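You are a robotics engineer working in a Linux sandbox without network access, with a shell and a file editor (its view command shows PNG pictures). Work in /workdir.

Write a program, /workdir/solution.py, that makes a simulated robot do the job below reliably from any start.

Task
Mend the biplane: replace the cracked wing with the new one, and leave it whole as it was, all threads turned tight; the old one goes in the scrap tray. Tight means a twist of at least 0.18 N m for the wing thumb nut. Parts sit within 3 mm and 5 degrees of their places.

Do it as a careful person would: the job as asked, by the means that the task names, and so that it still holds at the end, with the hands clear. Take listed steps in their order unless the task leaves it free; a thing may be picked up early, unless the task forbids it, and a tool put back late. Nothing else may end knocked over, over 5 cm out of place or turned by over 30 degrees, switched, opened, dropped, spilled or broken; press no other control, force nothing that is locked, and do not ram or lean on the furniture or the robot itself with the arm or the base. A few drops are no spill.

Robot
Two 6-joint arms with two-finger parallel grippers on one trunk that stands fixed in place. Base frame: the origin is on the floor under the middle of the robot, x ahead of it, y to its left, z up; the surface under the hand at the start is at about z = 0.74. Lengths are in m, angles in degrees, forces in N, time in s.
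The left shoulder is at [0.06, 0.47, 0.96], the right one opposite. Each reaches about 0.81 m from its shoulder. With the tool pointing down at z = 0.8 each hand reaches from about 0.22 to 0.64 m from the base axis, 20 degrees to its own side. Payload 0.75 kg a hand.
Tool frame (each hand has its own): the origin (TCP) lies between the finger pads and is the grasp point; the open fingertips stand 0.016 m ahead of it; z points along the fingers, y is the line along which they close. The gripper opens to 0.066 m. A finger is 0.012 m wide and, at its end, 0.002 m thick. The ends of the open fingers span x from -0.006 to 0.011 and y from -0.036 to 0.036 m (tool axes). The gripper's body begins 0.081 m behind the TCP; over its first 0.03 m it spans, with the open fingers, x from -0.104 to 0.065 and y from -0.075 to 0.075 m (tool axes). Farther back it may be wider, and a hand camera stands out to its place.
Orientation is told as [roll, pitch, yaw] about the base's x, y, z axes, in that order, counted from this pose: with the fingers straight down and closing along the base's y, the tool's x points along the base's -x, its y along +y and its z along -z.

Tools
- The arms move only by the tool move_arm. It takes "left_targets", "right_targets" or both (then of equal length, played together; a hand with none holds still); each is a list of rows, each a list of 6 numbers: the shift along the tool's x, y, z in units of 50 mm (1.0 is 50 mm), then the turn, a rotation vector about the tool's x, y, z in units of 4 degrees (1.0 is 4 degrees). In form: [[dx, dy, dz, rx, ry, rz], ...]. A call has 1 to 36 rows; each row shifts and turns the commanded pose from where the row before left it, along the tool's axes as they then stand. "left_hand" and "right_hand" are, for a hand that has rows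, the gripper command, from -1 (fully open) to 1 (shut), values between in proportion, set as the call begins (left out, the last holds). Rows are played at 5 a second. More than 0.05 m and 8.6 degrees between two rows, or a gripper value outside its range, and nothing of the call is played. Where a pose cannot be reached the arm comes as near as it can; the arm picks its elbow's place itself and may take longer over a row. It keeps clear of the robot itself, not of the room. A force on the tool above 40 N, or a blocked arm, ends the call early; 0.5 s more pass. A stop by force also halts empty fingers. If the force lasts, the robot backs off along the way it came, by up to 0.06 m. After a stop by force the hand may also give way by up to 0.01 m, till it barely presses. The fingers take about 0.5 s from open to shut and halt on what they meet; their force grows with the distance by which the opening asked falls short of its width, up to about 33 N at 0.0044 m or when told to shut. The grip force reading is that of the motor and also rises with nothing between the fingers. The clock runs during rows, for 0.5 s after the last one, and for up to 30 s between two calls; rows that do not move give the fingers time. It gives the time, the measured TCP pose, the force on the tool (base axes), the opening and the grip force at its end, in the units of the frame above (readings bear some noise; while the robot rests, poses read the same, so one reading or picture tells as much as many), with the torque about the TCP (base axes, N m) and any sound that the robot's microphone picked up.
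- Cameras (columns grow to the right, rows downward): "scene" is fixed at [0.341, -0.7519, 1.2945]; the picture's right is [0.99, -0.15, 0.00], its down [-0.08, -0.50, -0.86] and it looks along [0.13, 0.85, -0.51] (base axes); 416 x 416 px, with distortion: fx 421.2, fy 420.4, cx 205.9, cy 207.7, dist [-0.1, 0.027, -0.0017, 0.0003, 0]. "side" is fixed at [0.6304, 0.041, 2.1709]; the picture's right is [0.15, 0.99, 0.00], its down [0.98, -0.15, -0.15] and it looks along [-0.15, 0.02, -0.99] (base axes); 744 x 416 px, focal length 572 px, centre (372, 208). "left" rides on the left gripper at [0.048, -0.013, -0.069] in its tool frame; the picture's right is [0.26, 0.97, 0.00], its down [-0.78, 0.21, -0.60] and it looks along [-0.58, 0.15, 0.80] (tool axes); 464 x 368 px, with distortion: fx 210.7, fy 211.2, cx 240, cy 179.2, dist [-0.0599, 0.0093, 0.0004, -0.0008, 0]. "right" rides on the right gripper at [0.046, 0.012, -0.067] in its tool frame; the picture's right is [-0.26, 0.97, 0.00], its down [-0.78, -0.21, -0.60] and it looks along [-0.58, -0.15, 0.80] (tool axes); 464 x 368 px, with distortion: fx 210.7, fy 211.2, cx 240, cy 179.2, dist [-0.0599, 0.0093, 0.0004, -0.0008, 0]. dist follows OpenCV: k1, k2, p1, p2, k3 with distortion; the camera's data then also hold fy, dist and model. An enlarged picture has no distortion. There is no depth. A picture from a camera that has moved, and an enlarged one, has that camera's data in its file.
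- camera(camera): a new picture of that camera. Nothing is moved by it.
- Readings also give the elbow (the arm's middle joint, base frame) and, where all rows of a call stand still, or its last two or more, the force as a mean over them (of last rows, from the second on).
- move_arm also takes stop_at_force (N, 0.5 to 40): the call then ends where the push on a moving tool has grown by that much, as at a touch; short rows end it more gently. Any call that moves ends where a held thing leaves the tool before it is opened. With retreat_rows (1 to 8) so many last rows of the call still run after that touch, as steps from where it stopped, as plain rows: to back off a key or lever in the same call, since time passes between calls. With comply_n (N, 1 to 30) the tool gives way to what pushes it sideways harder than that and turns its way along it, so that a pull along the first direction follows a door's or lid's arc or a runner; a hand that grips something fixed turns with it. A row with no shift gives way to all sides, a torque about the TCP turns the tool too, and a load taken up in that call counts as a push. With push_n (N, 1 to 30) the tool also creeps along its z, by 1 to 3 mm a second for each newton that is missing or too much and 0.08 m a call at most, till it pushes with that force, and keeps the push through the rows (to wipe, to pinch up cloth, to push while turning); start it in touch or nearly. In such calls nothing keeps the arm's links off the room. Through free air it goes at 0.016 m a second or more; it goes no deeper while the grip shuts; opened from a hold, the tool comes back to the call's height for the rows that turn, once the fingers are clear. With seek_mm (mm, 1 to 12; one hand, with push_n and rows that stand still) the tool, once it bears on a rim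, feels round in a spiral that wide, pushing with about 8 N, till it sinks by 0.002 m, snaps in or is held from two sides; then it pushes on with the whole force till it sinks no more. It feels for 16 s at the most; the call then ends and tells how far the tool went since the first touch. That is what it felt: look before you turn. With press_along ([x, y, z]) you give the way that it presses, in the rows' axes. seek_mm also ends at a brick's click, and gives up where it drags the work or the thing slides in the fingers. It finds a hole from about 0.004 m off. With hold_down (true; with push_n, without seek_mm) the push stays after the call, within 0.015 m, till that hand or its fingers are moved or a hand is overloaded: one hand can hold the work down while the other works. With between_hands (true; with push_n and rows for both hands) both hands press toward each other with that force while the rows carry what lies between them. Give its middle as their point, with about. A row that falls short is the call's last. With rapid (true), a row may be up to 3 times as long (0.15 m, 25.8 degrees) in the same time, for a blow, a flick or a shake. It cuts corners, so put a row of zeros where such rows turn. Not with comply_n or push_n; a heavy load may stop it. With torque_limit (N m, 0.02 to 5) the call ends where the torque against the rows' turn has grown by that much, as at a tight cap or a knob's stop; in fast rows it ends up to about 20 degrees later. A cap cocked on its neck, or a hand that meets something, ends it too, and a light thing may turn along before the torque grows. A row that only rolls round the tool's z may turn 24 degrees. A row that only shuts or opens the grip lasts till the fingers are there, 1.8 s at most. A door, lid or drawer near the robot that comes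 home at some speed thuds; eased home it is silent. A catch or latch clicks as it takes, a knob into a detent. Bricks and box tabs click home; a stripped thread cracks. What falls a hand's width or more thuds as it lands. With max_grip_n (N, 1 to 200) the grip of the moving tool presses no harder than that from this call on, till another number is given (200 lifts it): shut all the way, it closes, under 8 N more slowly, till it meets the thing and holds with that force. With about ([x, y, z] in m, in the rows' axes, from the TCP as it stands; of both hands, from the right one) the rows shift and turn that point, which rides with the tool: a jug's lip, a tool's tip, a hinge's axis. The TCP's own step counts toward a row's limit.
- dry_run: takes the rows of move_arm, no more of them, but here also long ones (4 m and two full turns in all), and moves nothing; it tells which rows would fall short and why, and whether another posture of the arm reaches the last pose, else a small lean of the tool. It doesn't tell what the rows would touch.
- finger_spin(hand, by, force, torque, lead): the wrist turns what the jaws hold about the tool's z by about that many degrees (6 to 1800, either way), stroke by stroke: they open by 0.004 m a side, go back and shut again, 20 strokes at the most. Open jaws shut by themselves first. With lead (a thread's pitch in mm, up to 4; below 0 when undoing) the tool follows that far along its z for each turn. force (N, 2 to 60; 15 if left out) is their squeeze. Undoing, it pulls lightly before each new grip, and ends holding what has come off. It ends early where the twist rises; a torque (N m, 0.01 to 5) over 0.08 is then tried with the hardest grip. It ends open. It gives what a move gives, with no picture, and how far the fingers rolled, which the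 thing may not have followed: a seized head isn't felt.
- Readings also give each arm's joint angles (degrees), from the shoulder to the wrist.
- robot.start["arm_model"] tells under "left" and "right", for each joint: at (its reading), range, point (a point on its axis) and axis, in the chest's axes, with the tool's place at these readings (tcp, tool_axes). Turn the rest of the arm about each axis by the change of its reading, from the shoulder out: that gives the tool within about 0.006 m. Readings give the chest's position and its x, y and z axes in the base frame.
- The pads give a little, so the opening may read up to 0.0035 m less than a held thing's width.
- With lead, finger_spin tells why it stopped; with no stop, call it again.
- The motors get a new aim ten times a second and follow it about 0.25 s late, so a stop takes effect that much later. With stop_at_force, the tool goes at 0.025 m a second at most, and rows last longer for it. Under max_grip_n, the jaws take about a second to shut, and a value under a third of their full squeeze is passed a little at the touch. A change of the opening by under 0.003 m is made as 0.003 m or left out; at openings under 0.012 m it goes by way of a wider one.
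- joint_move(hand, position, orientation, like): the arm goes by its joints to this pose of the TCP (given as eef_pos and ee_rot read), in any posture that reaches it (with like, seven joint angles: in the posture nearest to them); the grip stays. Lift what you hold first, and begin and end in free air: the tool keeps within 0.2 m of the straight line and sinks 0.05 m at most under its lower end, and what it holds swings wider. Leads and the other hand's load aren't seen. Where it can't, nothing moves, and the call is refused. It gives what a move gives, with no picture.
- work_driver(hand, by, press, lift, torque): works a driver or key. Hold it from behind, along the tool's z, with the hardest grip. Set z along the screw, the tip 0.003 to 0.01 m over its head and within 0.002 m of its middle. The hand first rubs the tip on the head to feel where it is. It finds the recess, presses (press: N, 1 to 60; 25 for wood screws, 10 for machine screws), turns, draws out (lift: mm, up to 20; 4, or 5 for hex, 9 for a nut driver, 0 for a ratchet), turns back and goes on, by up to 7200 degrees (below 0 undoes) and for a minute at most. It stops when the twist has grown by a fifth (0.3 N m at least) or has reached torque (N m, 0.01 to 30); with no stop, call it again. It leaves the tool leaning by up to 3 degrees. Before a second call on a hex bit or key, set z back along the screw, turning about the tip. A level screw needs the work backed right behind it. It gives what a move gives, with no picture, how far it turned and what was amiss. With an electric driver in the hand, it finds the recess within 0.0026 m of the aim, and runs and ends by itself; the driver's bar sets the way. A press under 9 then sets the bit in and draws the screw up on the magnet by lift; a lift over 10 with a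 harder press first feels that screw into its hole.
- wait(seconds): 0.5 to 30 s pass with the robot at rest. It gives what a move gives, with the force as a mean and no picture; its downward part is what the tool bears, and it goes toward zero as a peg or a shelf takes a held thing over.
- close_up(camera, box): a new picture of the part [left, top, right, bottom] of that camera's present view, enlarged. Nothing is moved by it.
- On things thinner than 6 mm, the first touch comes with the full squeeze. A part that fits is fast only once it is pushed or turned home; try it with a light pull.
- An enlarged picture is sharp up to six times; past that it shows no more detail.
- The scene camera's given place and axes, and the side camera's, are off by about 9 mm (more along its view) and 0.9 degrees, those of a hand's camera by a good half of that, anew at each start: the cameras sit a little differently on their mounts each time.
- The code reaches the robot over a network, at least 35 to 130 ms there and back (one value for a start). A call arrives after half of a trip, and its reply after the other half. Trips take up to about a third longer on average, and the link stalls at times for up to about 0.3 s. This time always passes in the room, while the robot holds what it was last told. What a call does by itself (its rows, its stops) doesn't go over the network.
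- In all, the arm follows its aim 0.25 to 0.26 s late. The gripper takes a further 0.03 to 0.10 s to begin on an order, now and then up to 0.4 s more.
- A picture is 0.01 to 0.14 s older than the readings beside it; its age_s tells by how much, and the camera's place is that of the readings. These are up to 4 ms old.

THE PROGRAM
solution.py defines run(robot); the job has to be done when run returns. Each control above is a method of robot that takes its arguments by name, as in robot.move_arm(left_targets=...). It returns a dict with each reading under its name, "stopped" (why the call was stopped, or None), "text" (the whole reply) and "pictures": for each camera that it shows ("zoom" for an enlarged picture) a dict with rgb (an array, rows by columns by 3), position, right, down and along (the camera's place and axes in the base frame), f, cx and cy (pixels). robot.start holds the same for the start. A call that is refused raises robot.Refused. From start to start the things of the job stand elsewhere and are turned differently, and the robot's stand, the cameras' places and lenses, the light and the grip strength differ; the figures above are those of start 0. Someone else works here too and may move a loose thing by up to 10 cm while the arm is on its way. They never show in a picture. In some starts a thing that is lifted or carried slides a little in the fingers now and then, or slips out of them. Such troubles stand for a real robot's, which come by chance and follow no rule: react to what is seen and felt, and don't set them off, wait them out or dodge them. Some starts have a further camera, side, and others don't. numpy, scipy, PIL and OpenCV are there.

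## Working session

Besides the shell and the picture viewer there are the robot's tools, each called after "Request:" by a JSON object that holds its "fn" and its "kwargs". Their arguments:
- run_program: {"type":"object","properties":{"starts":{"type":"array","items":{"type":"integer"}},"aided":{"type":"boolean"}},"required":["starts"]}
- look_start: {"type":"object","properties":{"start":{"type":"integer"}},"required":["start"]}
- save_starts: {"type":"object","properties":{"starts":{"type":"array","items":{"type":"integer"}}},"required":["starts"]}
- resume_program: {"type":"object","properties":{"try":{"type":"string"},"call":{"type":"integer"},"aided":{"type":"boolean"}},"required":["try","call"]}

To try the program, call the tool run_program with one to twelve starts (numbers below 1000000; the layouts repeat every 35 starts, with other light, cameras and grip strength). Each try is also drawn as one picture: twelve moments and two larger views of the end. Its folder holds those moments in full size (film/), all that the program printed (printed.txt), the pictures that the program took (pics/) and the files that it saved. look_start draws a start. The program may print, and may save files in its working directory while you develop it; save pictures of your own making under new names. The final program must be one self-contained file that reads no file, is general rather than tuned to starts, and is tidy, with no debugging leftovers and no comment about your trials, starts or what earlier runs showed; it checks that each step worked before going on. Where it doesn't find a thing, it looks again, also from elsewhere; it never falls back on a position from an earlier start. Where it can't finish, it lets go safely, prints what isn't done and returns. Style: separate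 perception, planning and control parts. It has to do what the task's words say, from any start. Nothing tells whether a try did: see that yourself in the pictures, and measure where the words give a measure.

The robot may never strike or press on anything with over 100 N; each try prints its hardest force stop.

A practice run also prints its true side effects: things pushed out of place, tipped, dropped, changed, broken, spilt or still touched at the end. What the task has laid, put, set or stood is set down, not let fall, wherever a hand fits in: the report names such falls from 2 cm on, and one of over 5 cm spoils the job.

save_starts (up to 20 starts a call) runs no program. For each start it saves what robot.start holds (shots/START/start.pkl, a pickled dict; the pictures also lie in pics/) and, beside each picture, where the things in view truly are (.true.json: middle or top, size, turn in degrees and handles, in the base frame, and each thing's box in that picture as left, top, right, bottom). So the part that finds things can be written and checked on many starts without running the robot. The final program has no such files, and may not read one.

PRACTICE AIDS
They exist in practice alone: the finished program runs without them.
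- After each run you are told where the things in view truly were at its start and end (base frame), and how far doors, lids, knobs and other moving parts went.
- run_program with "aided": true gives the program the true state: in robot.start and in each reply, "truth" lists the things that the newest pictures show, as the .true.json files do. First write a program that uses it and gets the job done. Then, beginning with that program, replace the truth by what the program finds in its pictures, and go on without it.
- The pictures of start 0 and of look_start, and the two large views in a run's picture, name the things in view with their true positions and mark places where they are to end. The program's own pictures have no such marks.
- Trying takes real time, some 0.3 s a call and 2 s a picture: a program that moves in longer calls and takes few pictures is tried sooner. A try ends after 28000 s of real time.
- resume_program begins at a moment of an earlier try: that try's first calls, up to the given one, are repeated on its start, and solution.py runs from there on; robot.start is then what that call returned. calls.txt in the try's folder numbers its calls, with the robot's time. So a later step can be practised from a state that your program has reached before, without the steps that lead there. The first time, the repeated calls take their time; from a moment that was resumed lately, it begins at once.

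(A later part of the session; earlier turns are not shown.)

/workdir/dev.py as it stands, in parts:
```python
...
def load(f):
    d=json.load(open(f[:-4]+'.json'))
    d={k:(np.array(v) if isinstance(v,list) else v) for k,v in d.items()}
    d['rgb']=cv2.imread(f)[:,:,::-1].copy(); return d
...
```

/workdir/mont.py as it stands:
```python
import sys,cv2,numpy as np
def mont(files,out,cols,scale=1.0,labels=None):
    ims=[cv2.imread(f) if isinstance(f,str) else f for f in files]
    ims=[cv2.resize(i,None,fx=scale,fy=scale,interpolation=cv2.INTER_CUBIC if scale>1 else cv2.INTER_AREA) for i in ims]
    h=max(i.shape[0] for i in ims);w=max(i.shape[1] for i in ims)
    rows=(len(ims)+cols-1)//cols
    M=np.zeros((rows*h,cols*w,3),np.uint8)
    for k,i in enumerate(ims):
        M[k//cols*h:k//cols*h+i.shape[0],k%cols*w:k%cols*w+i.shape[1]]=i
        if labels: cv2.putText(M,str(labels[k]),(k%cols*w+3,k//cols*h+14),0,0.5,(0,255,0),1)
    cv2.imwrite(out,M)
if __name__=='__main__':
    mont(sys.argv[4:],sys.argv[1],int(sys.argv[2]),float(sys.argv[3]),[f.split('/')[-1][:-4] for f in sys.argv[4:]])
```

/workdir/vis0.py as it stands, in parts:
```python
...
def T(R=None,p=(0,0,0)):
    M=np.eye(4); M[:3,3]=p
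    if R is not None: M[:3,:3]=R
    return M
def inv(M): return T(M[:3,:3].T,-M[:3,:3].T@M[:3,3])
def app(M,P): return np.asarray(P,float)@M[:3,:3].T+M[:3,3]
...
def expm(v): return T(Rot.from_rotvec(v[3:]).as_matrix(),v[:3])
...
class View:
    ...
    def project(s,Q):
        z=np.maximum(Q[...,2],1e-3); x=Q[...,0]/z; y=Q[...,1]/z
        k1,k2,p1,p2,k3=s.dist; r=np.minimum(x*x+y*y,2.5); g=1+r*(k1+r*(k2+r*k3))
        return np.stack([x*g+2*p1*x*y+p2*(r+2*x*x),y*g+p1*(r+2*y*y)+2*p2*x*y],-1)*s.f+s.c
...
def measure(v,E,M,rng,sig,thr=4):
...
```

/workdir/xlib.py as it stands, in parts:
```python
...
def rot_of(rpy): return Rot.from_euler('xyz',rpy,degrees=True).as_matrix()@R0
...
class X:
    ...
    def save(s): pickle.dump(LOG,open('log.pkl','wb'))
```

Request:
{"fn": "run_program", "kwargs": {"starts": [0,1,2,3], "aided": true}}

```text
start 0: the program ran to its end; ended at 21 s after 32 calls; force stops 0; side effects: none; picture: runs/005_start0/film.png
truly, at the start (base frame, m): biplane fuselage middle [0.451, 0.126, 0.799], turned 140.0 degrees; new wing middle [0.472, 0.361, 0.757], turned -72.0 degrees; red cabin block middle [0.473, 0.152, 0.822], turned 140.0 degrees; upper wing middle [0.473, 0.152, 0.822], turned 140.0 degrees; wing thumb nut middle [0.473, 0.152, 0.852], turned 140.0 degrees; cracked wing middle [0.473, 0.152, 0.801], turned 140.0 degrees; scrap tray top [0.55, -0.2, 0.744], turned -90.0 degrees; scrap tray middle [0.55, -0.2, 0.751], turned -90.0 degrees
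truly, at the end (base frame, m): biplane fuselage middle [0.451, 0.126, 0.799], turned 140.0 degrees; new wing middle [0.472, 0.361, 0.757], turned -72.0 degrees; red cabin block middle [0.473, 0.152, 0.822], turned 140.0 degrees; upper wing middle [0.473, 0.152, 0.822], turned 140.0 degrees; wing thumb nut middle [0.473, 0.152, 0.852], turned 140.0 degrees; cracked wing middle [0.473, 0.152, 0.801], turned 140.0 degrees; scrap tray top [0.55, -0.2, 0.744], turned -90.0 degrees; scrap tray middle [0.55, -0.2, 0.751], turned -90.0 degrees
1 goto [0.42 0.6  0.95] t 2.8 [0.4196, 0.5967, 0.9485] [-0.8, 29.8, -0.1] F [-9.4, -4.1, -1.1] T [0.0, -0.2, -0.01] w 0.0661 0.0 q [-15.8, 26.6, 0.0, 78.8, -7.2, 103.6, -15.5] 
2  t 4.0 [0.4201, 0.5969, 0.9486] [-0.8, 29.8, -0.1] F [-10.7, -2.9, -1.2] T [-0.02, -0.24, 0.02] w 0.0661 0.0 q [-15.8, 26.7, 0.0, 78.6, -7.2, 103.6, -15.6] 
5  t 5.5 [0.4198, 0.5979, 0.9481] [-0.7, 30.0, -0.3] F [-9.8, -2.9, -2.0] T [-0.02, -0.25, 0.03] w 0.046 0.0 q [-15.8, 26.9, 0.0, 78.6, -7.5, 103.7, -15.8] 
8  t 6.9 [0.4203, 0.597, 0.9481] [-1.0, 29.9, -0.4] F [-8.5, -2.6, -0.2] T [0.11, -0.11, -0.03] w 0.0258 0.0 q [-15.8, 26.9, 0.0, 78.5, -7.2, 103.8, -15.8] 
11  t 8.4 [0.4205, 0.5971, 0.948] [-1.0, 29.9, -0.4] F [-2.5, -0.8, 0.6] T [-0.06, 0.24, 0.04] w 0.0 25.4 q [-15.8, 26.9, 0.0, 78.5, -7.2, 103.7, -15.8] 
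14  t 10.1 [0.4206, 0.5974, 0.9482] [-0.9, 30.0, -0.4] F [-2.2, -1.3, 0.1] T [-0.05, 0.21, 0.03] w 0.0654 0.0 q [-15.8, 27.0, 0.0, 78.4, -7.3, 103.8, -15.8] 
17 goto [ 0.42 -0.4   0.95] t 13.4 [0.419, -0.3988, 0.9482] [1.2, 30.1, 0.3] F [-8.6, -2.0, -1.6] T [0.09, -0.16, -0.01] w 0.0661 0.1 q [8.3, 24.3, 0.0, 82.8, 5.4, 102.6, 8.1] 
18  t 14.5 [0.4191, -0.3988, 0.9485] [1.2, 30.2, 0.4] F [-9.4, -1.4, -1.5] T [0.05, -0.2, -0.04] w 0.0661 0.1 q [8.3, 24.3, 0.0, 82.7, 5.3, 102.8, 8.0] 
21  t 16.0 [0.4193, -0.3988, 0.9484] [1.2, 30.1, 0.4] F [-0.2, -0.4, 1.5] T [-0.1, 0.22, 0.03] w 0.046 0.1 q [8.3, 24.3, 0.0, 82.7, 5.3, 102.7, 8.0] 
24  t 17.5 [0.4194, -0.3988, 0.9483] [1.2, 30.1, 0.4] F [-1.1, -0.4, 0.9] T [-0.09, 0.21, 0.02] w 0.0258 0.0 q [8.3, 24.3, 0.0, 82.7, 5.3, 102.7, 8.0] 
27  t 18.9 [0.4194, -0.3988, 0.9483] [1.3, 30.1, 0.4] F [-0.9, 0.3, 1.0] T [-0.1, 0.21, 0.06] w 0.0 25.6 q [8.3, 24.3, 0.0, 82.7, 5.3, 102.7, 8.0] 
30  t 20.6 [0.4195, -0.3988, 0.9482] [1.3, 30.1, 0.4] F [-0.3, -0.7, 0.6] T [-0.11, 0.19, 0.03] w 0.0661 0.2 q [8.3, 24.4, 0.0, 82.7, 5.4, 102.7, 8.0]

start 1: the program ran to its end; ended at 23 s after 32 calls; force stops 0; side effects: none; picture: runs/005_start1/film.png
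truly, at the start (base frame, m): biplane fuselage middle [0.45, 0.014, 0.799], turned -114.0 degrees; new wing middle [0.411, 0.241, 0.757], turned -116.0 degrees; red cabin block middle [0.419, 0.028, 0.822], turned -114.0 degrees; upper wing middle [0.419, 0.028, 0.822], turned -114.0 degrees; wing thumb nut middle [0.419, 0.028, 0.852], turned -114.0 degrees; cracked wing middle [0.419, 0.028, 0.801], turned -114.0 degrees; scrap tray top [0.5, -0.3, 0.744], turned -90.0 degrees; scrap tray middle [0.5, -0.3, 0.751], turned -90.0 degrees; wing rest middle [0.411, 0.241, 0.747], turned -116.0 degrees
truly, at the end (base frame, m): biplane fuselage middle [0.45, 0.014, 0.799], turned -114.0 degrees; new wing middle [0.411, 0.241, 0.757], turned -116.0 degrees; red cabin block middle [0.419, 0.028, 0.822], turned -114.0 degrees; upper wing middle [0.419, 0.028, 0.822], turned -114.0 degrees; wing thumb nut middle [0.419, 0.028, 0.852], turned -114.0 degrees; cracked wing middle [0.419, 0.028, 0.801], turned -114.0 degrees; scrap tray top [0.5, -0.3, 0.744], turned -90.0 degrees; scrap tray middle [0.5, -0.3, 0.751], turned -90.0 degrees; wing rest middle [0.411, 0.241, 0.747], turned -116.0 degrees
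1 goto [0.42 0.6  0.95] t 4.2 [0.4174, 0.5973, 0.9449] [-1.6, 30.0, -0.7] F [-9.7, -3.1, -1.8] T [-0.04, -0.19, 0.01] w 0.0661 0.0 q [-16.1, 26.6, 0.0, 79.6, -6.9, 103.1, -16.2] 
2  t 5.4 [0.4179, 0.5976, 0.945] [-1.6, 30.0, -0.8] F [-8.7, -3.7, -1.5] T [-0.03, -0.24, -0.01] w 0.0661 0.1 q [-16.1, 26.7, 0.0, 79.4, -6.9, 103.1, -16.3] 
5  t 7.0 [0.4181, 0.5974, 0.9452] [-1.7, 30.2, -0.8] F [-9.5, -2.7, -0.3] T [0.01, -0.21, -0.01] w 0.0461 0.1 q [-16.1, 26.9, 0.0, 79.1, -7.0, 103.5, -16.3] 
8  t 8.6 [0.4183, 0.5975, 0.9453] [-1.7, 30.2, -0.8] F [-6.3, -1.9, -0.3] T [-0.08, 0.04, 0.03] w 0.0261 0.0 q [-16.1, 26.9, 0.0, 79.1, -7.0, 103.5, -16.3] 
11  t 10.2 [0.4184, 0.5976, 0.9453] [-1.6, 30.2, -0.8] F [-6.7, -2.1, -0.3] T [-0.07, -0.04, -0.01] w 0.0 25.1 q [-16.1, 27.0, 0.0, 79.0, -7.0, 103.5, -16.3] 
14  t 12.8 [0.4185, 0.5977, 0.9453] [-1.6, 30.2, -0.8] F [-1.9, -0.7, -0.3] T [-0.1, -0.06, -0.01] w 0.0661 0.0 q [-16.1, 27.0, 0.0, 79.0, -7.0, 103.5, -16.3] 
17 goto [ 0.42 -0.4   0.95] t 15.5 [0.4185, -0.3991, 0.9485] [0.8, 29.9, 0.0] F [-8.6, -1.1, -1.7] T [0.1, -0.24, -0.02] w 0.0661 0.1 q [8.4, 24.1, 0.0, 83.0, 5.2, 102.5, 8.4] 
18  t 16.7 [0.4187, -0.3991, 0.9487] [0.9, 30.0, 0.1] F [-8.9, -0.8, -1.2] T [0.08, -0.26, -0.05] w 0.0661 0.0 q [8.4, 24.1, 0.0, 82.9, 5.2, 102.6, 8.4] 
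21  t 18.3 [0.4188, -0.3994, 0.9489] [0.9, 30.0, 0.4] F [-8.5, -0.5, -0.8] T [0.13, -0.23, -0.03] w 0.0461 0.0 q [8.4, 24.1, 0.0, 82.8, 5.1, 102.7, 8.1] 
24  t 19.9 [0.419, -0.3992, 0.949] [1.0, 30.0, 0.4] F [-7.3, -0.5, -1.0] T [-0.07, -0.13, 0.0] w 0.0261 0.0 q [8.4, 24.2, 0.0, 82.8, 5.1, 102.7, 8.0] 
27  t 21.5 [0.419, -0.3994, 0.9492] [0.8, 30.1, 0.3] F [-7.9, -1.4, -0.3] T [0.08, -0.27, -0.04] w 0.0 26.1 q [8.4, 24.2, 0.0, 82.7, 5.0, 102.8, 8.1] 
30  t 23.2 [0.4192, -0.3992, 0.9492] [0.9, 30.0, 0.4] F [-3.8, -1.1, 0.7] T [0.08, 0.25, -0.01] w 0.0661 0.0 q [8.4, 24.2, 0.0, 82.7, 5.1, 102.8, 8.1]

start 2: the program ran to its end; ended at 21 s after 32 calls; force stops 0; side effects: none; picture: runs/005_start2/film.png
truly, at the start (base frame, m): biplane fuselage middle [0.396, -0.002, 0.799], turned -131.0 degrees; new wing middle [0.482, 0.268, 0.757], turned -83.0 degrees; red cabin block middle [0.371, 0.02, 0.822], turned -131.0 degrees; upper wing middle [0.371, 0.02, 0.822], turned -131.0 degrees; wing thumb nut middle [0.371, 0.02, 0.852], turned -131.0 degrees; cracked wing middle [0.371, 0.02, 0.801], turned -131.0 degrees; scrap tray top [0.5, -0.35, 0.744], turned -90.0 degrees; wing rest middle [0.482, 0.268, 0.747], turned -83.0 degrees; scrap tray middle [0.5, -0.35, 0.751], turned -90.0 degrees; leaflet middle [0.748, -0.031, 0.873], turned -80.0 degrees
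truly, at the end (base frame, m): biplane fuselage middle [0.396, -0.002, 0.799], turned -131.0 degrees; new wing middle [0.482, 0.268, 0.757], turned -83.0 degrees; red cabin block middle [0.371, 0.02, 0.822], turned -131.0 degrees; upper wing middle [0.371, 0.02, 0.822], turned -131.0 degrees; wing thumb nut middle [0.371, 0.02, 0.852], turned -131.0 degrees; cracked wing middle [0.371, 0.02, 0.801], turned -131.0 degrees; scrap tray top [0.5, -0.35, 0.744], turned -90.0 degrees; scrap tray middle [0.5, -0.35, 0.751], turned -90.0 degrees
1 goto [0.42 0.6  0.95] t 3.6 [0.4183, 0.5987, 0.9489] [-1.5, 29.8, -0.7] F [-9.7, -2.6, -1.3] T [0.0, -0.21, 0.01] w 0.066 0.1 q [-16.2, 26.5, 0.0, 78.9, -7.0, 103.7, -16.4] 
2  t 4.8 [0.4186, 0.599, 0.9495] [-1.5, 29.9, -0.7] F [-9.9, -3.1, -1.4] T [-0.04, -0.21, 0.01] w 0.066 0.0 q [-16.2, 26.6, 0.0, 78.6, -7.1, 103.9, -16.4] 
5  t 6.3 [0.4189, 0.5991, 0.9494] [-1.5, 29.8, -0.7] F [-2.3, -0.8, 0.6] T [-0.06, 0.17, 0.03] w 0.0459 0.0 q [-16.2, 26.6, 0.0, 78.6, -7.1, 103.8, -16.4] 
8  t 7.7 [0.4186, 0.5991, 0.9496] [-1.5, 30.0, -0.7] F [-9.9, -3.4, -1.5] T [-0.04, -0.18, 0.03] w 0.0261 0.1 q [-16.2, 26.7, 0.0, 78.5, -7.1, 104.0, -16.4] 
11  t 9.3 [0.4188, 0.5992, 0.9496] [-1.5, 29.9, -0.7] F [-6.9, -2.5, 0.7] T [-0.02, 0.05, 0.01] w 0.0 25.5 q [-16.2, 26.7, 0.0, 78.5, -7.1, 104.0, -16.4] 
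14  t 11.0 [0.419, 0.5993, 0.9495] [-1.5, 29.9, -0.7] F [-2.8, -1.5, 0.5] T [-0.08, 0.16, -0.02] w 0.0657 0.0 q [-16.2, 26.7, 0.0, 78.5, -7.1, 103.9, -16.4] 
17 goto [ 0.42 -0.4   0.95] t 13.8 [0.4184, -0.3973, 0.9523] [0.7, 30.2, 0.4] F [-9.4, -1.9, -1.8] T [0.05, -0.21, -0.04] w 0.066 0.1 q [8.8, 24.0, 0.0, 82.3, 5.0, 103.4, 8.4] 
18  t 14.9 [0.4185, -0.3973, 0.9523] [0.7, 30.2, 0.4] F [-5.4, -0.9, -0.6] T [0.03, -0.03, -0.04] w 0.066 0.0 q [8.8, 24.1, 0.0, 82.3, 5.0, 103.4, 8.4] 
21  t 16.4 [0.4187, -0.3973, 0.9523] [0.7, 30.1, 0.5] F [-3.7, -1.0, 0.5] T [-0.01, 0.09, 0.0] w 0.0459 0.0 q [8.8, 24.1, 0.0, 82.3, 5.0, 103.4, 8.3] 
24  t 17.9 [0.4189, -0.3978, 0.9523] [0.6, 30.1, 0.5] F [-5.8, -0.6, -0.6] T [0.11, -0.05, -0.03] w 0.0261 0.1 q [8.8, 24.1, 0.0, 82.2, 4.9, 103.4, 8.3] 
27  t 19.4 [0.4193, -0.3977, 0.9524] [0.6, 30.1, 0.4] F [-1.1, -0.6, 1.6] T [-0.1, 0.16, 0.06] w 0.0 25.7 q [8.8, 24.1, 0.0, 82.2, 4.9, 103.4, 8.3] 
30  t 21.0 [0.4193, -0.3977, 0.9523] [0.6, 30.1, 0.5] F [-0.4, 0.4, 0.3] T [-0.08, 0.16, 0.01] w 0.066 0.0 q [8.8, 24.1, 0.0, 82.2, 4.9, 103.4, 8.3]

start 3: the program ran to its end; ended at 22 s after 32 calls; force stops 0; side effects: none; picture: runs/005_start3/film.png
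truly, at the start (base frame, m): biplane fuselage middle [0.539, 0.145, 0.799], turned 128.0 degrees; new wing middle [0.588, 0.382, 0.757], turned -88.0 degrees; red cabin block middle [0.566, 0.166, 0.822], turned 128.0 degrees; upper wing middle [0.566, 0.166, 0.822], turned 128.0 degrees; wing thumb nut middle [0.566, 0.166, 0.852], turned 128.0 degrees; cracked wing middle [0.566, 0.166, 0.801], turned 128.0 degrees; scrap tray top [0.55, -0.2, 0.744], turned -90.0 degrees; scrap tray middle [0.55, -0.2, 0.751], turned -90.0 degrees; wing rest middle [0.588, 0.382, 0.747], turned -88.0 degrees
truly, at the end (base frame, m): biplane fuselage middle [0.539, 0.145, 0.799], turned 128.0 degrees; new wing middle [0.588, 0.382, 0.757], turned -88.0 degrees; red cabin block middle [0.566, 0.166, 0.822], turned 128.0 degrees; upper wing middle [0.566, 0.166, 0.822], turned 128.0 degrees; wing thumb nut middle [0.566, 0.166, 0.852], turned 128.0 degrees; cracked wing middle [0.566, 0.166, 0.801], turned 128.0 degrees; scrap tray top [0.55, -0.2, 0.744], turned -90.0 degrees; scrap tray middle [0.55, -0.2, 0.751], turned -90.0 degrees
1 goto [0.42 0.6  0.95] t 3.4 [0.4176, 0.5972, 0.9484] [-1.2, 29.7, -0.5] F [-10.3, -2.0, -1.9] T [0.01, -0.26, 0.03] w 0.066 0.0 q [-15.9, 26.3, 0.0, 79.4, -7.2, 103.3, -16.1] 
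2  t 4.6 [0.4186, 0.598, 0.9481] [-1.1, 29.7, -0.6] F [-9.5, -4.2, -0.7] T [0.01, -0.24, -0.01] w 0.066 0.1 q [-15.9, 26.5, 0.0, 79.1, -7.2, 103.3, -16.1] 
5  t 6.1 [0.4187, 0.5981, 0.9482] [-1.1, 29.8, -0.6] F [-9.9, -3.2, -1.0] T [0.07, -0.25, -0.05] w 0.046 0.0 q [-15.9, 26.5, 0.0, 79.0, -7.2, 103.4, -16.1] 
8  t 7.6 [0.4189, 0.5981, 0.9482] [-1.2, 29.8, -0.6] F [-9.4, -2.4, -1.2] T [0.04, -0.21, -0.03] w 0.026 0.1 q [-15.9, 26.6, 0.0, 78.9, -7.2, 103.5, -16.1] 
11  t 9.1 [0.419, 0.5982, 0.9482] [-1.2, 29.9, -0.6] F [-8.9, -2.5, -0.9] T [0.04, -0.28, 0.01] w 0.0 24.5 q [-15.9, 26.7, 0.0, 78.8, -7.2, 103.6, -16.1] 
14  t 10.8 [0.4191, 0.5983, 0.9483] [-1.2, 29.9, -0.6] F [-6.0, -1.7, -0.4] T [0.01, -0.21, 0.01] w 0.0658 0.0 q [-16.0, 26.7, 0.0, 78.8, -7.2, 103.6, -16.1] 
17 goto [ 0.42 -0.4   0.95] t 14.2 [0.4177, -0.3982, 0.9497] [1.2, 30.1, 0.4] F [-9.1, -1.0, -0.7] T [0.09, -0.24, -0.07] w 0.066 0.0 q [8.5, 23.9, 0.0, 83.0, 5.4, 102.7, 8.2] 
18  t 15.3 [0.4181, -0.3984, 0.9499] [1.1, 30.2, 0.5] F [-9.2, -1.3, -2.2] T [0.11, -0.25, -0.07] w 0.066 0.1 q [8.5, 24.1, 0.0, 82.8, 5.3, 102.9, 8.1] 
21  t 16.8 [0.4182, -0.3984, 0.9499] [1.1, 30.2, 0.5] F [-6.8, -0.7, -1.4] T [-0.03, -0.26, -0.02] w 0.046 0.1 q [8.5, 24.1, 0.0, 82.8, 5.3, 102.9, 8.1] 
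24  t 18.4 [0.4182, -0.3984, 0.95] [1.2, 30.2, 0.5] F [-7.2, -1.3, -1.1] T [-0.01, -0.26, -0.01] w 0.026 0.0 q [8.5, 24.1, 0.0, 82.7, 5.3, 103.0, 8.1] 
27  t 19.9 [0.4185, -0.3983, 0.9501] [1.2, 30.2, 0.5] F [-7.1, -1.5, -1.7] T [-0.02, -0.23, -0.05] w 0.0 23.8 q [8.5, 24.1, 0.0, 82.7, 5.3, 103.0, 8.1] 
30  t 21.6 [0.4186, -0.3983, 0.9501] [1.2, 30.2, 0.5] F [-5.6, -1.2, 0.5] T [-0.04, -0.11, 0.01] w 0.0658 0.0 q [8.5, 24.1, 0.0, 82.7, 5.3, 103.0, 8.1]
```

```bash
cd /workdir; ls runs/005_start0/pics | grep png | tr '\n' ' '; python3 mont.py tmp/a.png 4 1 $(ls runs/005_start0/pics/*.png | grep -v 000_ | sed -n '1,8p;11,14p')
```

```text
000_left.png 000_right.png 000_scene.png 000_side.png 003_left.png 004_zoom.png 007_left.png 008_zoom.png 010_left.png 011_zoom.png 013_left.png 014_zoom.png 016_left.png 017_zoom.png 021_right.png 022_zoom.png 024_right.png 025_zoom.png 027_right.png 028_zoom.png 031_right.png 032_zoom.png 034_right.png 035_zoom.png 
```

View /workdir/tmp/a.png

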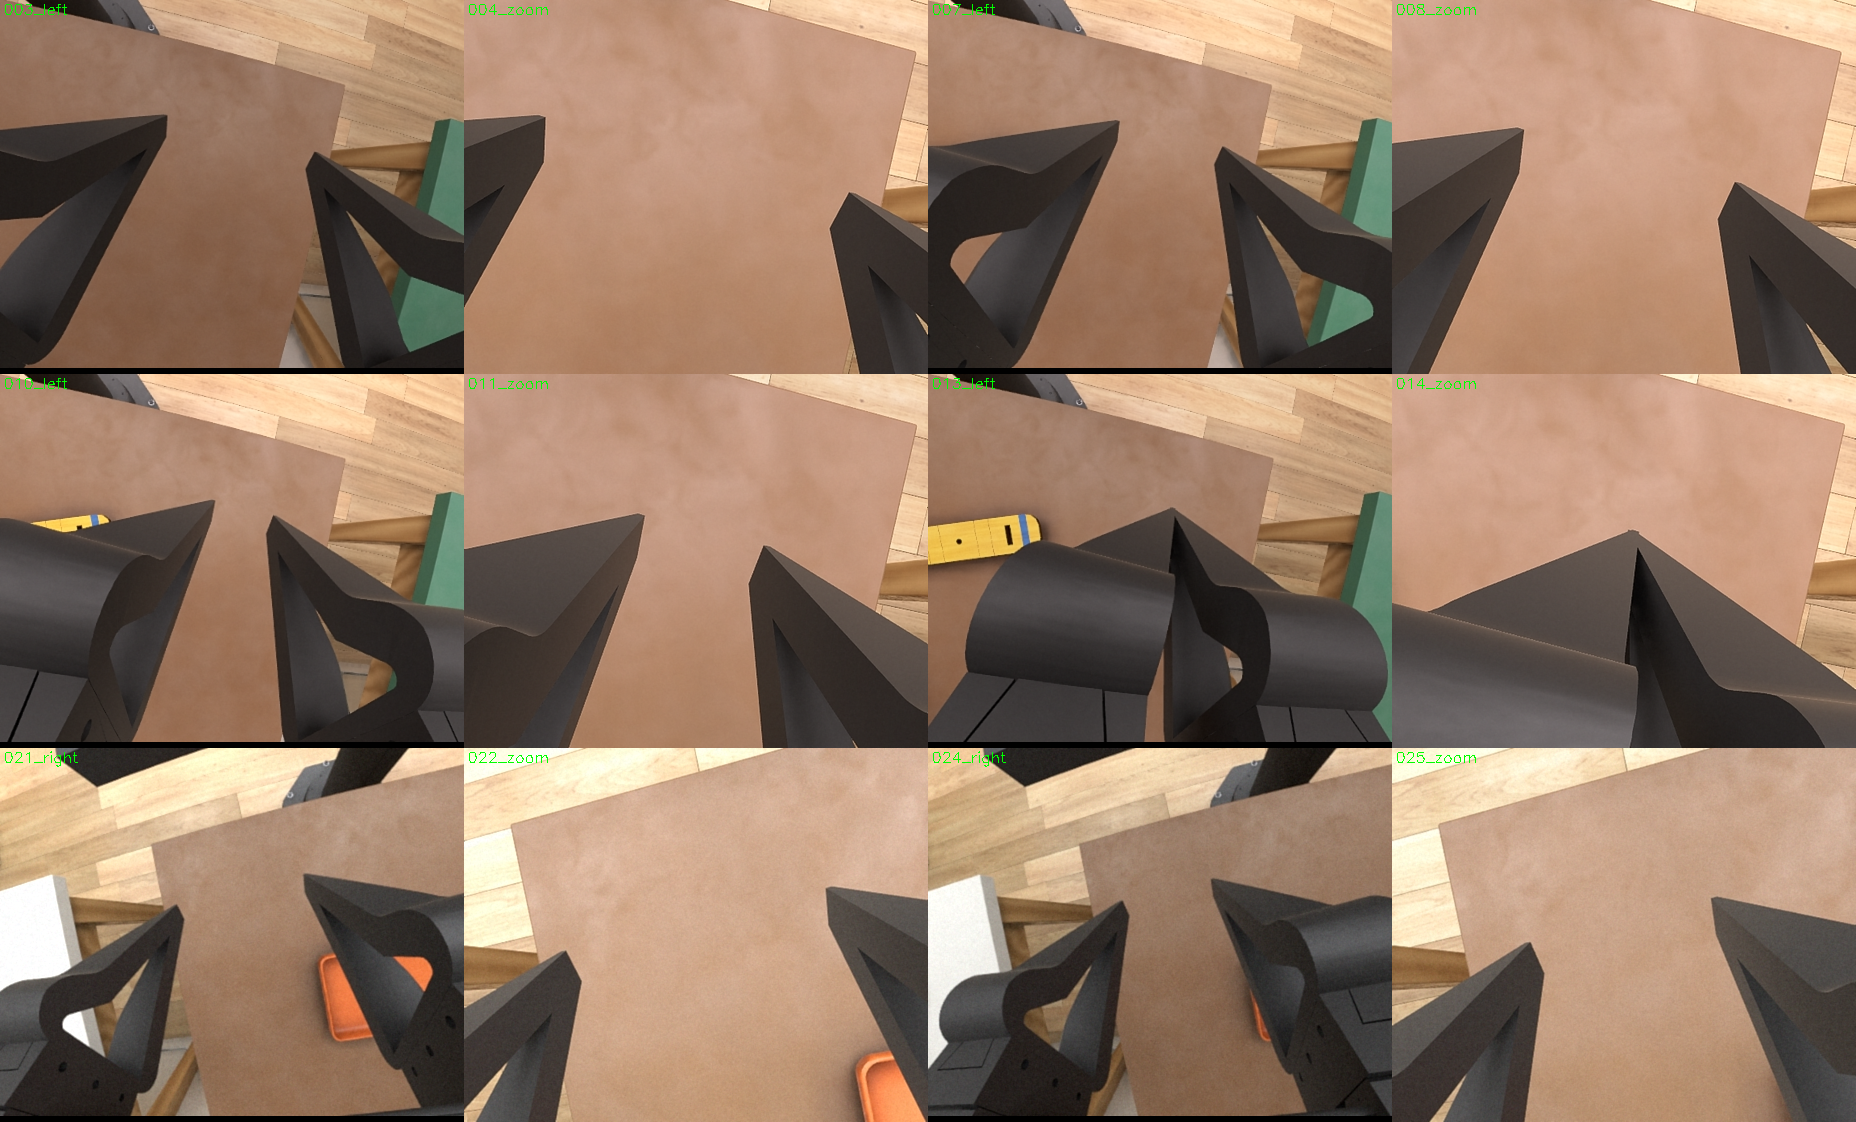

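```bash
cd /workdir; cat > t3.py <<'E'
from vis0 import *
from dev import load
from xlib import rot_of
import pickle
from scipy.optimize import least_squares
np.set_printoptions(precision=2,suppress=True,linewidth=160)
def mount(st,h):
    v=View(st['pictures'][h]);return inv(T(rot_of(st[h+'_ee_rot']),st[h+'_eef_pos']))@v.pose
S={s:pickle.load(open(f'shots/{s}/start.pkl','rb')) for s in range(35)}
for s in range(6): print(s,mount(S[s],'left')[:3,3]*1000,mount(S[s],'left')[:3,2],mount(S[s],'right')[:3,3]*1000,S[s]['pictures']['left']['f'],S[s]['pictures']['left']['cx'])
# lines: outer (xa,ya at z=.016; x,y at z=-.02), inner same, tip: (y,z at x=.006; y,z at x=-.006)
def lines(p):
    return [((p[0],p[1],.016),(p[2],p[3],-.02)),((.006,p[8],p[9]),(-.006,p[10],p[11])),((p[4],p[5],.016),(p[6],p[7],-.04))]
obs={.0661:[[(0,130),(163,115)],[(167,117),(166,137)],[(166,138),(55,348)],[(316,152),(464,233)],[(314,153),(306,169)],[(306,171),(345,365)]],
.046:[[(0,147),(187,121)],[(191,122),(190,142)],[(190,143),(98,348)],[(295,147),(420,224)],[(294,148),(286,164)],[(286,166),(314,365)]],
.0258:[[(45,155),(211,126)],[(215,127),(212,147)],[(212,148),(134,360)],[(274,142),(375,222)],[(273,143),(267,158)],[(267,160),(282,365)]]}
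v=View(S[0]['pictures']['left']);M=mount(S[0],'left')
K=np.array([[v.f[0],0,v.c[0]],[0,v.f[1],v.c[1]],[0,0,1]])
def res(p):
    r=[];Mi=inv(M@expm(p[12:]))
    for w,o in obs.items():
        for k,pts in enumerate(o):
            sg=-1 if k<3 else 1
            a,b=[app(Mi,(np.array(q)+[0,w/2,0])*[1,sg,1]) for q in lines(p)[k%3]]
            n=np.cross(a,b);n/=np.linalg.norm(n[:2])
            u=cv2.undistortPoints(np.array(pts,float).reshape(-1,1,2),K,v.dist).reshape(-1,2)
            r+=list((np.c_[u,[1,1]]@n)*210)
    return np.r_[r,p[12:15]/.003,p[15:]/.005,p[8]/.001,p[10]/.001]
p=least_squares(res,np.r_[.006,.002,.012,.02,-.006,0,-.015,0,0,.016,0,.016,np.zeros(6)]).x
print(p*1000,res(p).std())
np.save('tmp/fp.npy',p)
E
python3 t3.py
```

```text
0 [ 48.05 -13.4  -69.53] [-0.58  0.15  0.8 ] [ 46.55  11.49 -67.88] 210.7 240.0
1 [ 47.06 -13.09 -69.38] [-0.58  0.15  0.8 ] [ 47.24  12.64 -69.8 ] 210.7 240.0
2 [ 48.3  -12.44 -69.25] [-0.58  0.15  0.8 ] [ 48.54  12.62 -70.12] 210.7 240.0
3 [ 48.41 -12.38 -69.41] [-0.58  0.15  0.8 ] [ 48.44  12.67 -70.16] 210.7 240.0
4 [ 48.41 -11.95 -69.33] [-0.58  0.15  0.8 ] [ 48.64  12.97 -70.17] 210.7 240.0
5 [ 48.03 -11.86 -69.25] [-0.58  0.15  0.8 ] [ 48.34  13.54 -70.2 ] 210.7 240.0
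[  9.76   2.85  15.28  23.48   3.17  -0.87 -17.88   5.31  -0.03  14.38  -0.62  13.26   1.76   0.61   0.46   1.84  -6.61  -3.21] 2.3890810565684917
```

```bash
cd /workdir; cat >> t3.py <<'E'
r=res(p);print(r[:36].reshape(3,12))
L=pickle.load(open('runs/004_start0/log.pkl','rb'))
for n,name,k,r,st in L:
    if name=='camera':
        v=View(r['pictures']['left']);print(n,(inv(T(rot_of(st['left_ee_rot']),st['left_eef_pos']))@v.pose)[:3,3]*1000)
import cv2
from mont import mont
o=[]
for f,w in(('003_left',.0661),('007_left',.046),('010_left',.0258)):
    q=load(f'runs/005_start0/pics/{f}.png');v=View(q);im=cv2.resize(np.clip(q['rgb'][:,:,::-1]*2.,0,255).astype(np.uint8),None,fx=2,fy=2)
    for sg in(1,-1):
        for a,b in lines(p):
            P=(np.linspace(a,b,15)+[0,w/2,0])*[1,sg,1]
            for u in v.project(app(inv(M@expm(p[12:])),P)): cv2.circle(im,tuple(np.rint(u*2+.5).astype(int)),1,(0,255,0),-1)
    o.append(im)
mont(o,'tmp/a.png',2)
E
python3 t3.py | tail -13
```

```text
[  9.76   2.85  15.28  23.48   3.17  -0.87 -17.88   5.31  -0.03  14.38  -0.62  13.26   1.76   0.61   0.46   1.84  -6.61  -3.21] 2.3890810565684917
[[ 0.55  0.6   0.03  0.21 -0.23 -2.01 -1.1  -7.07  0.21 -0.24  0.19 -1.78]
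 [-0.78  0.19  0.18 -0.79 -0.7  -0.51 -0.33 -0.05  0.01  0.38  0.38 -0.03]
 [ 2.94  0.65 -0.01 -0.14  0.24  1.64  0.17 13.14 -0.18 -0.41 -1.33  0.36]]
65 [ 48.34 -13.46 -69.38]
70 [ 48.   -13.42 -69.24]
75 [ 48.36 -13.66 -69.01]
80 [ 47.3  -13.05 -69.3 ]
85 [ 48.58 -12.16 -69.4 ]
91 [ 48.65 -13.11 -68.92]
96 [ 48.73 -12.91 -69.25]
101 [ 47.22 -13.04 -69.44]
106 [ 46.95 -12.28 -69.26]
```

View /workdir/tmp/a.png

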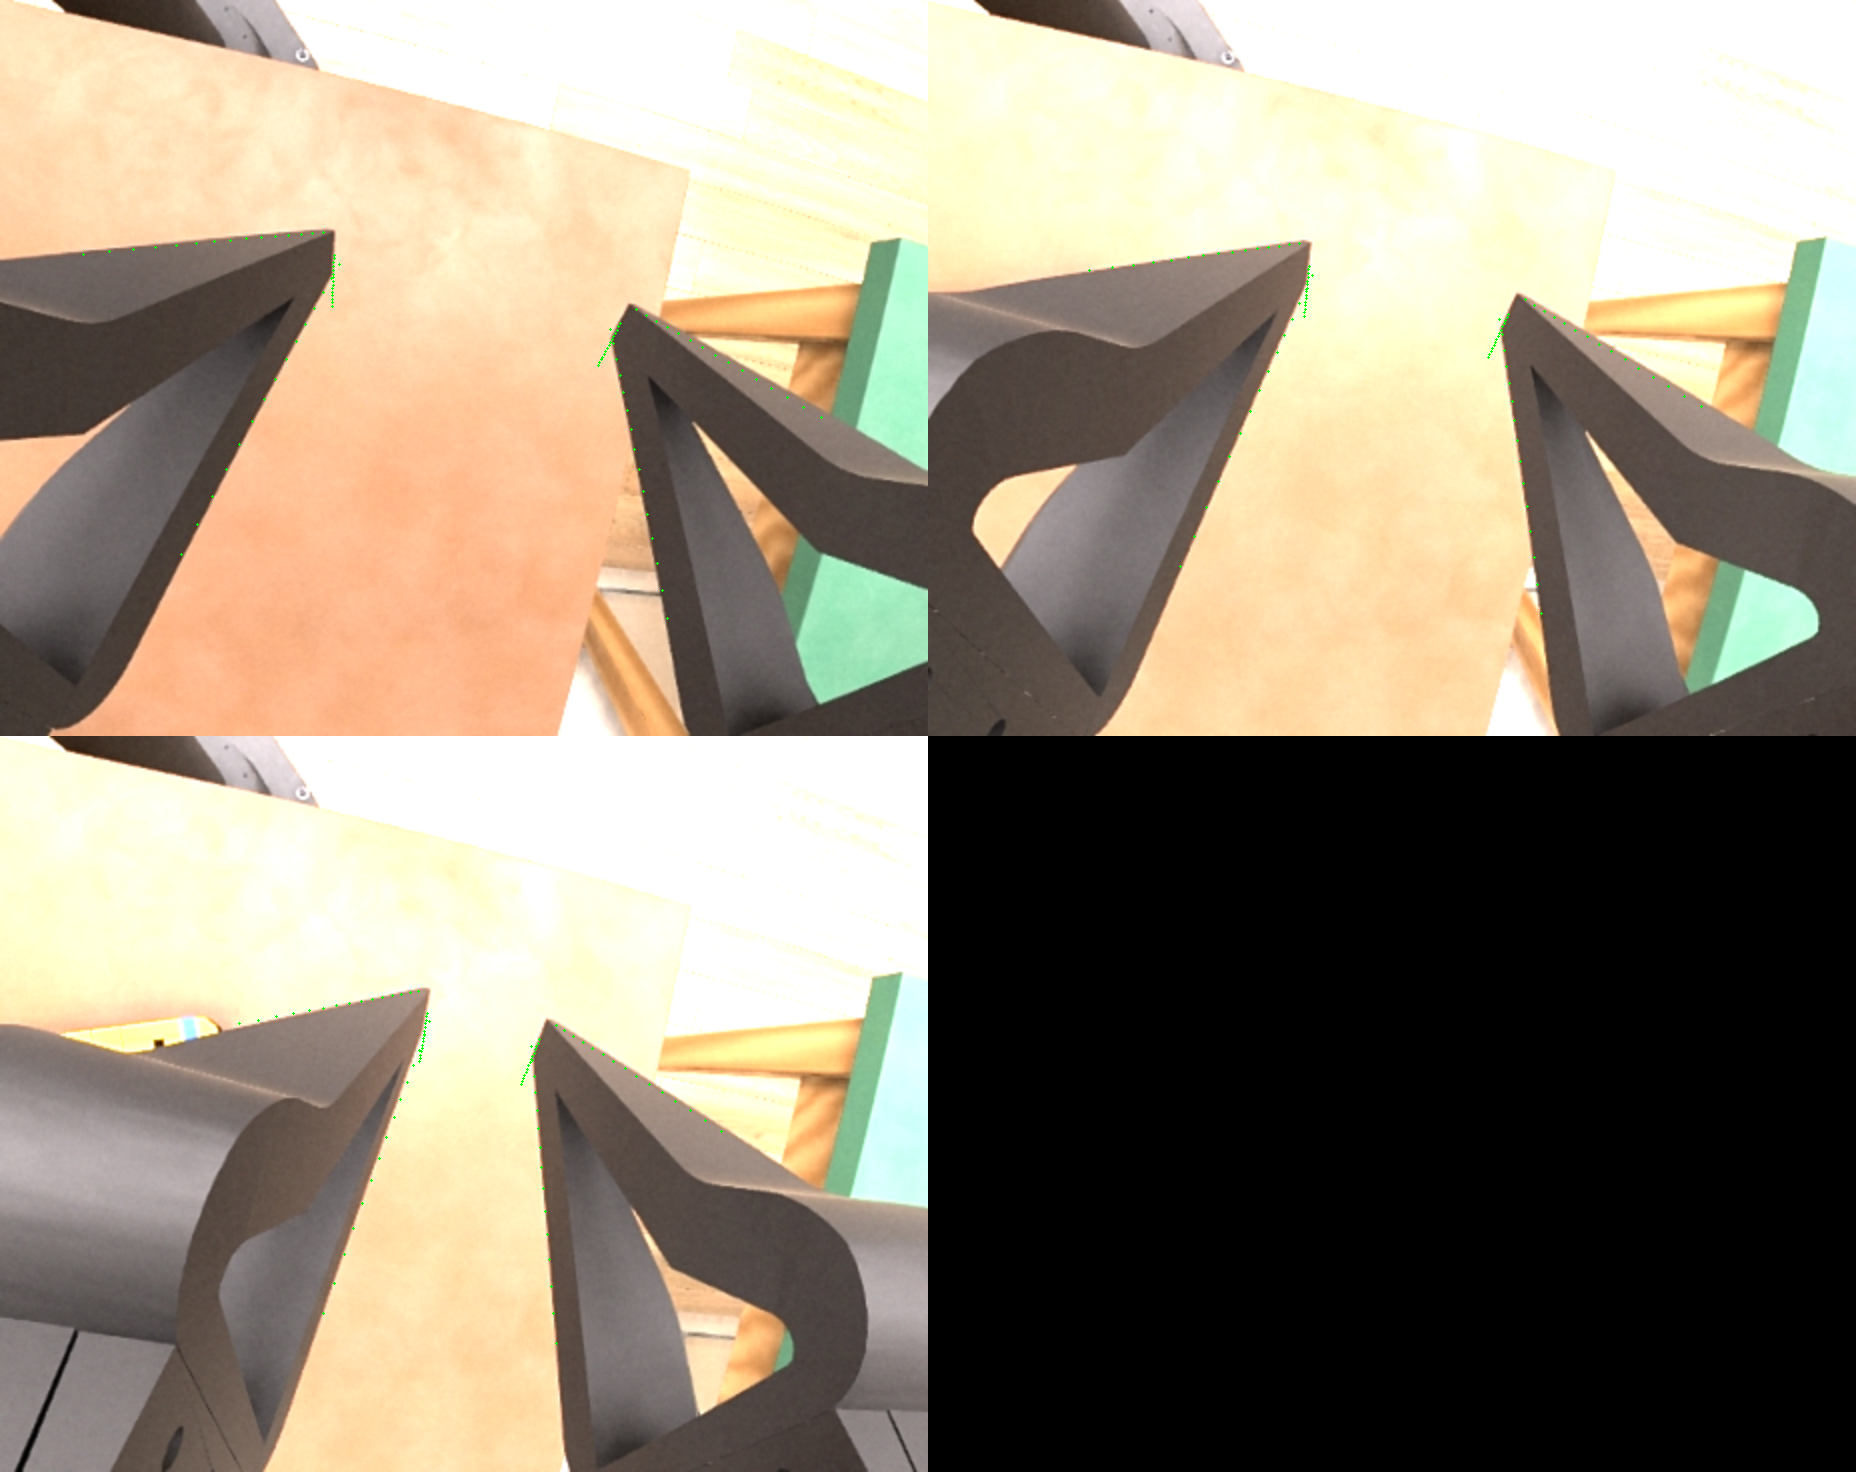

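```bash
cd /workdir; cat > t4.py <<'E'
from vis0 import *
from dev import load
from xlib import rot_of
import pickle,glob
np.set_printoptions(precision=2,suppress=True,linewidth=160)
GREY=(.45,.35,.2)
def mount(st,h):
    v=View(st['pictures'][h]);return inv(T(rot_of(st[h+'_ee_rot']),st[h+'_eef_pos']))@v.pose
def lines(p):
    return [((p[0],p[1],.015),(p[2],p[3],-.008)),((.0098,p[8],p[9]),(.0035,p[10],p[11])),((p[4],p[5],.013),(p[6],p[7],-.04))]
def model(p,w):
    E=[]
    for sg in(1,-1):
        m=np.array([1,sg,1])
        for k,((a,b),side,n) in enumerate(zip(lines(p),[(1,.3,.3),(0,-1,.3),(-.5,-1,.3)],(12,6,20))):
            a=(np.array(a)+[0,w/2,0])*m;b=(np.array(b)+[0,w/2,0])*m;t=(b-a)/np.linalg.norm(b-a)
            for P in np.linspace(a,b,n): E.append(np.r_[P,t,np.array(side)*m,GREY,k])
    return np.array(E)
G=[]
for s in range(35):
    st=pickle.load(open(f'shots/{s}/start.pkl','rb'))
    for h in('left','right'):
        M=mount(st,h);M[:3,3]=(.0479,-.0127 if h=='left' else .0127,-.0696)
        V=[(View(st['pictures'][h]),st[h+'_width'])]
        if s<4:
            for n,name,k,r,rd in pickle.load(open(f'runs/005_start{s}/log.pkl','rb')):
                if name in('camera','close_up') and k['camera']==h and rd[h+'_width']>.02: V.append((View(list(r['pictures'].values())[0]),rd[h+'_width']))
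        G.append(dict(s=s,h=h,M0=M,d=np.zeros(6),V=V))
p=np.array([10,3,14,15,1.5,-.5,-17.9,5.3,0,14.4,0,14])/1000
PS=np.r_[[.003]*3,[.006]*3]
if __name__=='__main__':
  for g in G:
    v,w=g['V'][0];E=model(p,w);best=[]
    D=np.array([(a,b,c) for a in np.arange(-9,9.1,1) for b in np.arange(-9,9.1,1) for c in np.arange(-9,9.1,3)])/1000
    im=cv2.GaussianBlur(v.rgb@np.array(GREY,np.float32),(0,0),1.5);Q=app(inv(g['M0']),E[:,:3]);B=E[:,6:9]@g['M0'][:3,:3]
    val=0
    for sg in(1,-1):
        uv=np.rint(v.project(Q[None]+sg*.001*B-D[:,None])).astype(int);val=val+sg*im[np.clip(uv[...,1],0,v.h-1),np.clip(uv[...,0],0,v.w-1)]
    g['d'][:3]=D[np.argmax(np.clip(val,-20,30).sum(1))]
  for rng in(6,4,3,2,2,2):
    for g in G: g['m']=[measure(v,model(p,w),inv(g['M0']@expm(g['d'])),rng*v.f[0]/210,.8) for v,w in g['V']]
    for it in range(3):
        A=np.zeros((12,12));b=np.zeros(12);keep=[]
        for g in G:
            def res(x,Es=None):
                return np.concatenate([((v.project(app(inv(g['M0']@expm(x[12:])),model(x[:12],w)[:,:3]))-q)*n).sum(1)[ok] for (v,w),(q,n,ok,ins) in zip(g['V'],g['m'])])
            x=np.r_[p,g['d']];r=res(x);J=np.stack([(res(x+np.eye(18)[i]*1e-6)-r)/1e-6 for i in range(18)],1)
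            w=1/(1+(r/(rng*.2))**2)/.5**2;H=J.T@(J*w[:,None]);gr=J.T@(w*r)
            H[12:,12:]+=np.diag(1/PS**2);gr[12:]+=g['d']/PS**2
            Hi=np.linalg.inv(H[12:,12:]);A+=H[:12,:12]-H[:12,12:]@Hi@H[12:,:12];b+=gr[:12]-H[:12,12:]@Hi@gr[12:];keep.append((H,gr,Hi));g['r']=r
        dp=-np.linalg.solve(A+np.eye(12)*1e4,b);p+=dp
        for g,(H,gr,Hi) in zip(G,keep): g['d']-=Hi@(gr[12:]+H[12:,:12]@dp)
    print(p*1000,np.median([np.median(abs(g['r'])) for g in G]))
  D=np.array([np.r_[(g['M0']@expm(g['d']))[:3,3]-g['M0'][:3,3],np.degrees(g['d'][3:])/1000]*1000 for g in G])
  for g,d in list(zip(G,D))[:12]: print(g['s'],g['h'],d,len(g['r']),np.median(abs(g['r'])).round(2))
  print(D[::2].mean(0),D[1::2].mean(0),D.std(0));print(np.array([(abs(g['r'])<.7).mean() for g in G]))
  print(np.sqrt(np.diag(np.linalg.inv(A)))*1000, np.sqrt(np.diag(keep[20][2]))*1000)
  np.save('tmp/fp2.npy',p);print(G[0]['M0'].tolist())
E
time python3 t4.py
```

```text
[  9.     2.68  13.75  12.4   -2.29   0.27 -21.49   5.63   0.02  16.76  -0.07  16.59] 0.10890651426388587
[  8.52   2.52  13.17  12.54  -2.5    0.2  -21.67   5.56   0.05  16.14  -0.04  16.02] 0.09645192168776888
[  8.51   2.53  13.19  12.46  -2.48   0.2  -21.65   5.56   0.08  16.11  -0.06  15.98] 0.08500107668225489
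[  8.52   2.51  13.19  12.45  -2.47   0.19 -21.62   5.55   0.08  16.1   -0.06  15.97] 0.07982162308078326
[  8.52   2.5   13.19  12.45  -2.47   0.19 -21.63   5.55   0.09  16.13  -0.06  15.96] 0.07680037165693834
[  8.52   2.51  13.19  12.45  -2.47   0.19 -21.63   5.55   0.08  16.1   -0.06  15.98] 0.079223601141611
0 left [-2.4   1.    1.6  -0.37 -0.26 -0.06] 552 0.14
0 right [  6.35   1.46 -10.59   0.07  -0.33  -0.23] 566 0.11
1 left [-2.07 -0.65  0.94 -0.01  0.08 -0.01] 543 0.1
1 right [ 0.84  0.64 -1.83  0.28 -0.32  0.15] 561 0.08
2 left [ 6.87  4.81 -8.48  0.08  0.03  0.21] 546 0.1
2 right [ 6.39  9.45 -5.61  0.22  0.14  0.1 ] 563 0.1
3 left [ 3.61 -2.37  0.12  0.22  0.18  0.46] 545 0.09
3 right [-5.46  0.89  9.52  0.05 -0.38 -0.08] 510 0.1
4 left [ 3.23  1.17 -2.88  0.13  0.21  0.5 ] 61 0.08
4 right [ 1.38  2.4  -6.89 -0.31  0.1  -0.21] 66 0.08
5 left [-1.07 -1.94 -4.5   0.07  0.35 -0.23] 63 0.06
5 right [ 0.28  1.96 -1.62 -0.39 -0.26  0.78] 73 0.09
[-0.69 -0.67  0.74 -0.02  0.16  0.01] [ 0.69  0.32 -0.74 -0.02 -0.07  0.04] [4.12 2.98 5.32 0.24 0.24 0.29]
[0.99 1.   0.99 1.   1.   0.99 1.   0.99 1.   1.   1.   0.99 1.   0.92 1.   0.99 1.   0.98 1.   1.   1.   1.   1.   1.   0.99 1.   0.99 1.   1.   0.99 1.
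 1.   1.   0.97 1.   1.   0.97 0.99 1.   0.96 0.97 1.   0.97 1.   0.97 1.   0.96 0.98 0.98 1.   1.   1.   1.   0.98 0.94 0.98 0.99 0.98 0.96 1.   1.   1.
 0.98 1.   0.99 0.97 1.   0.98 0.96 1.  ]
[0.37 0.17 0.37 0.17 0.39 0.04 0.39 0.05 0.03 0.37 0.02 0.37] [0.29 0.28 0.16 2.89 2.84 1.18]
[[0.25585738784494433, -0.7768980965513576, -0.575296744871757, 0.0479], [0.9667142528717949, 0.20516249348698923, 0.1528787250101459, -0.0127], [-0.000741875790743027, -0.5952627141364376, 0.8035308026325014, -0.0696], [0.0, 0.0, 0.0, 1.0]]
real	1m18.572s
user	1m16.806s
sys	0m1.425s
```

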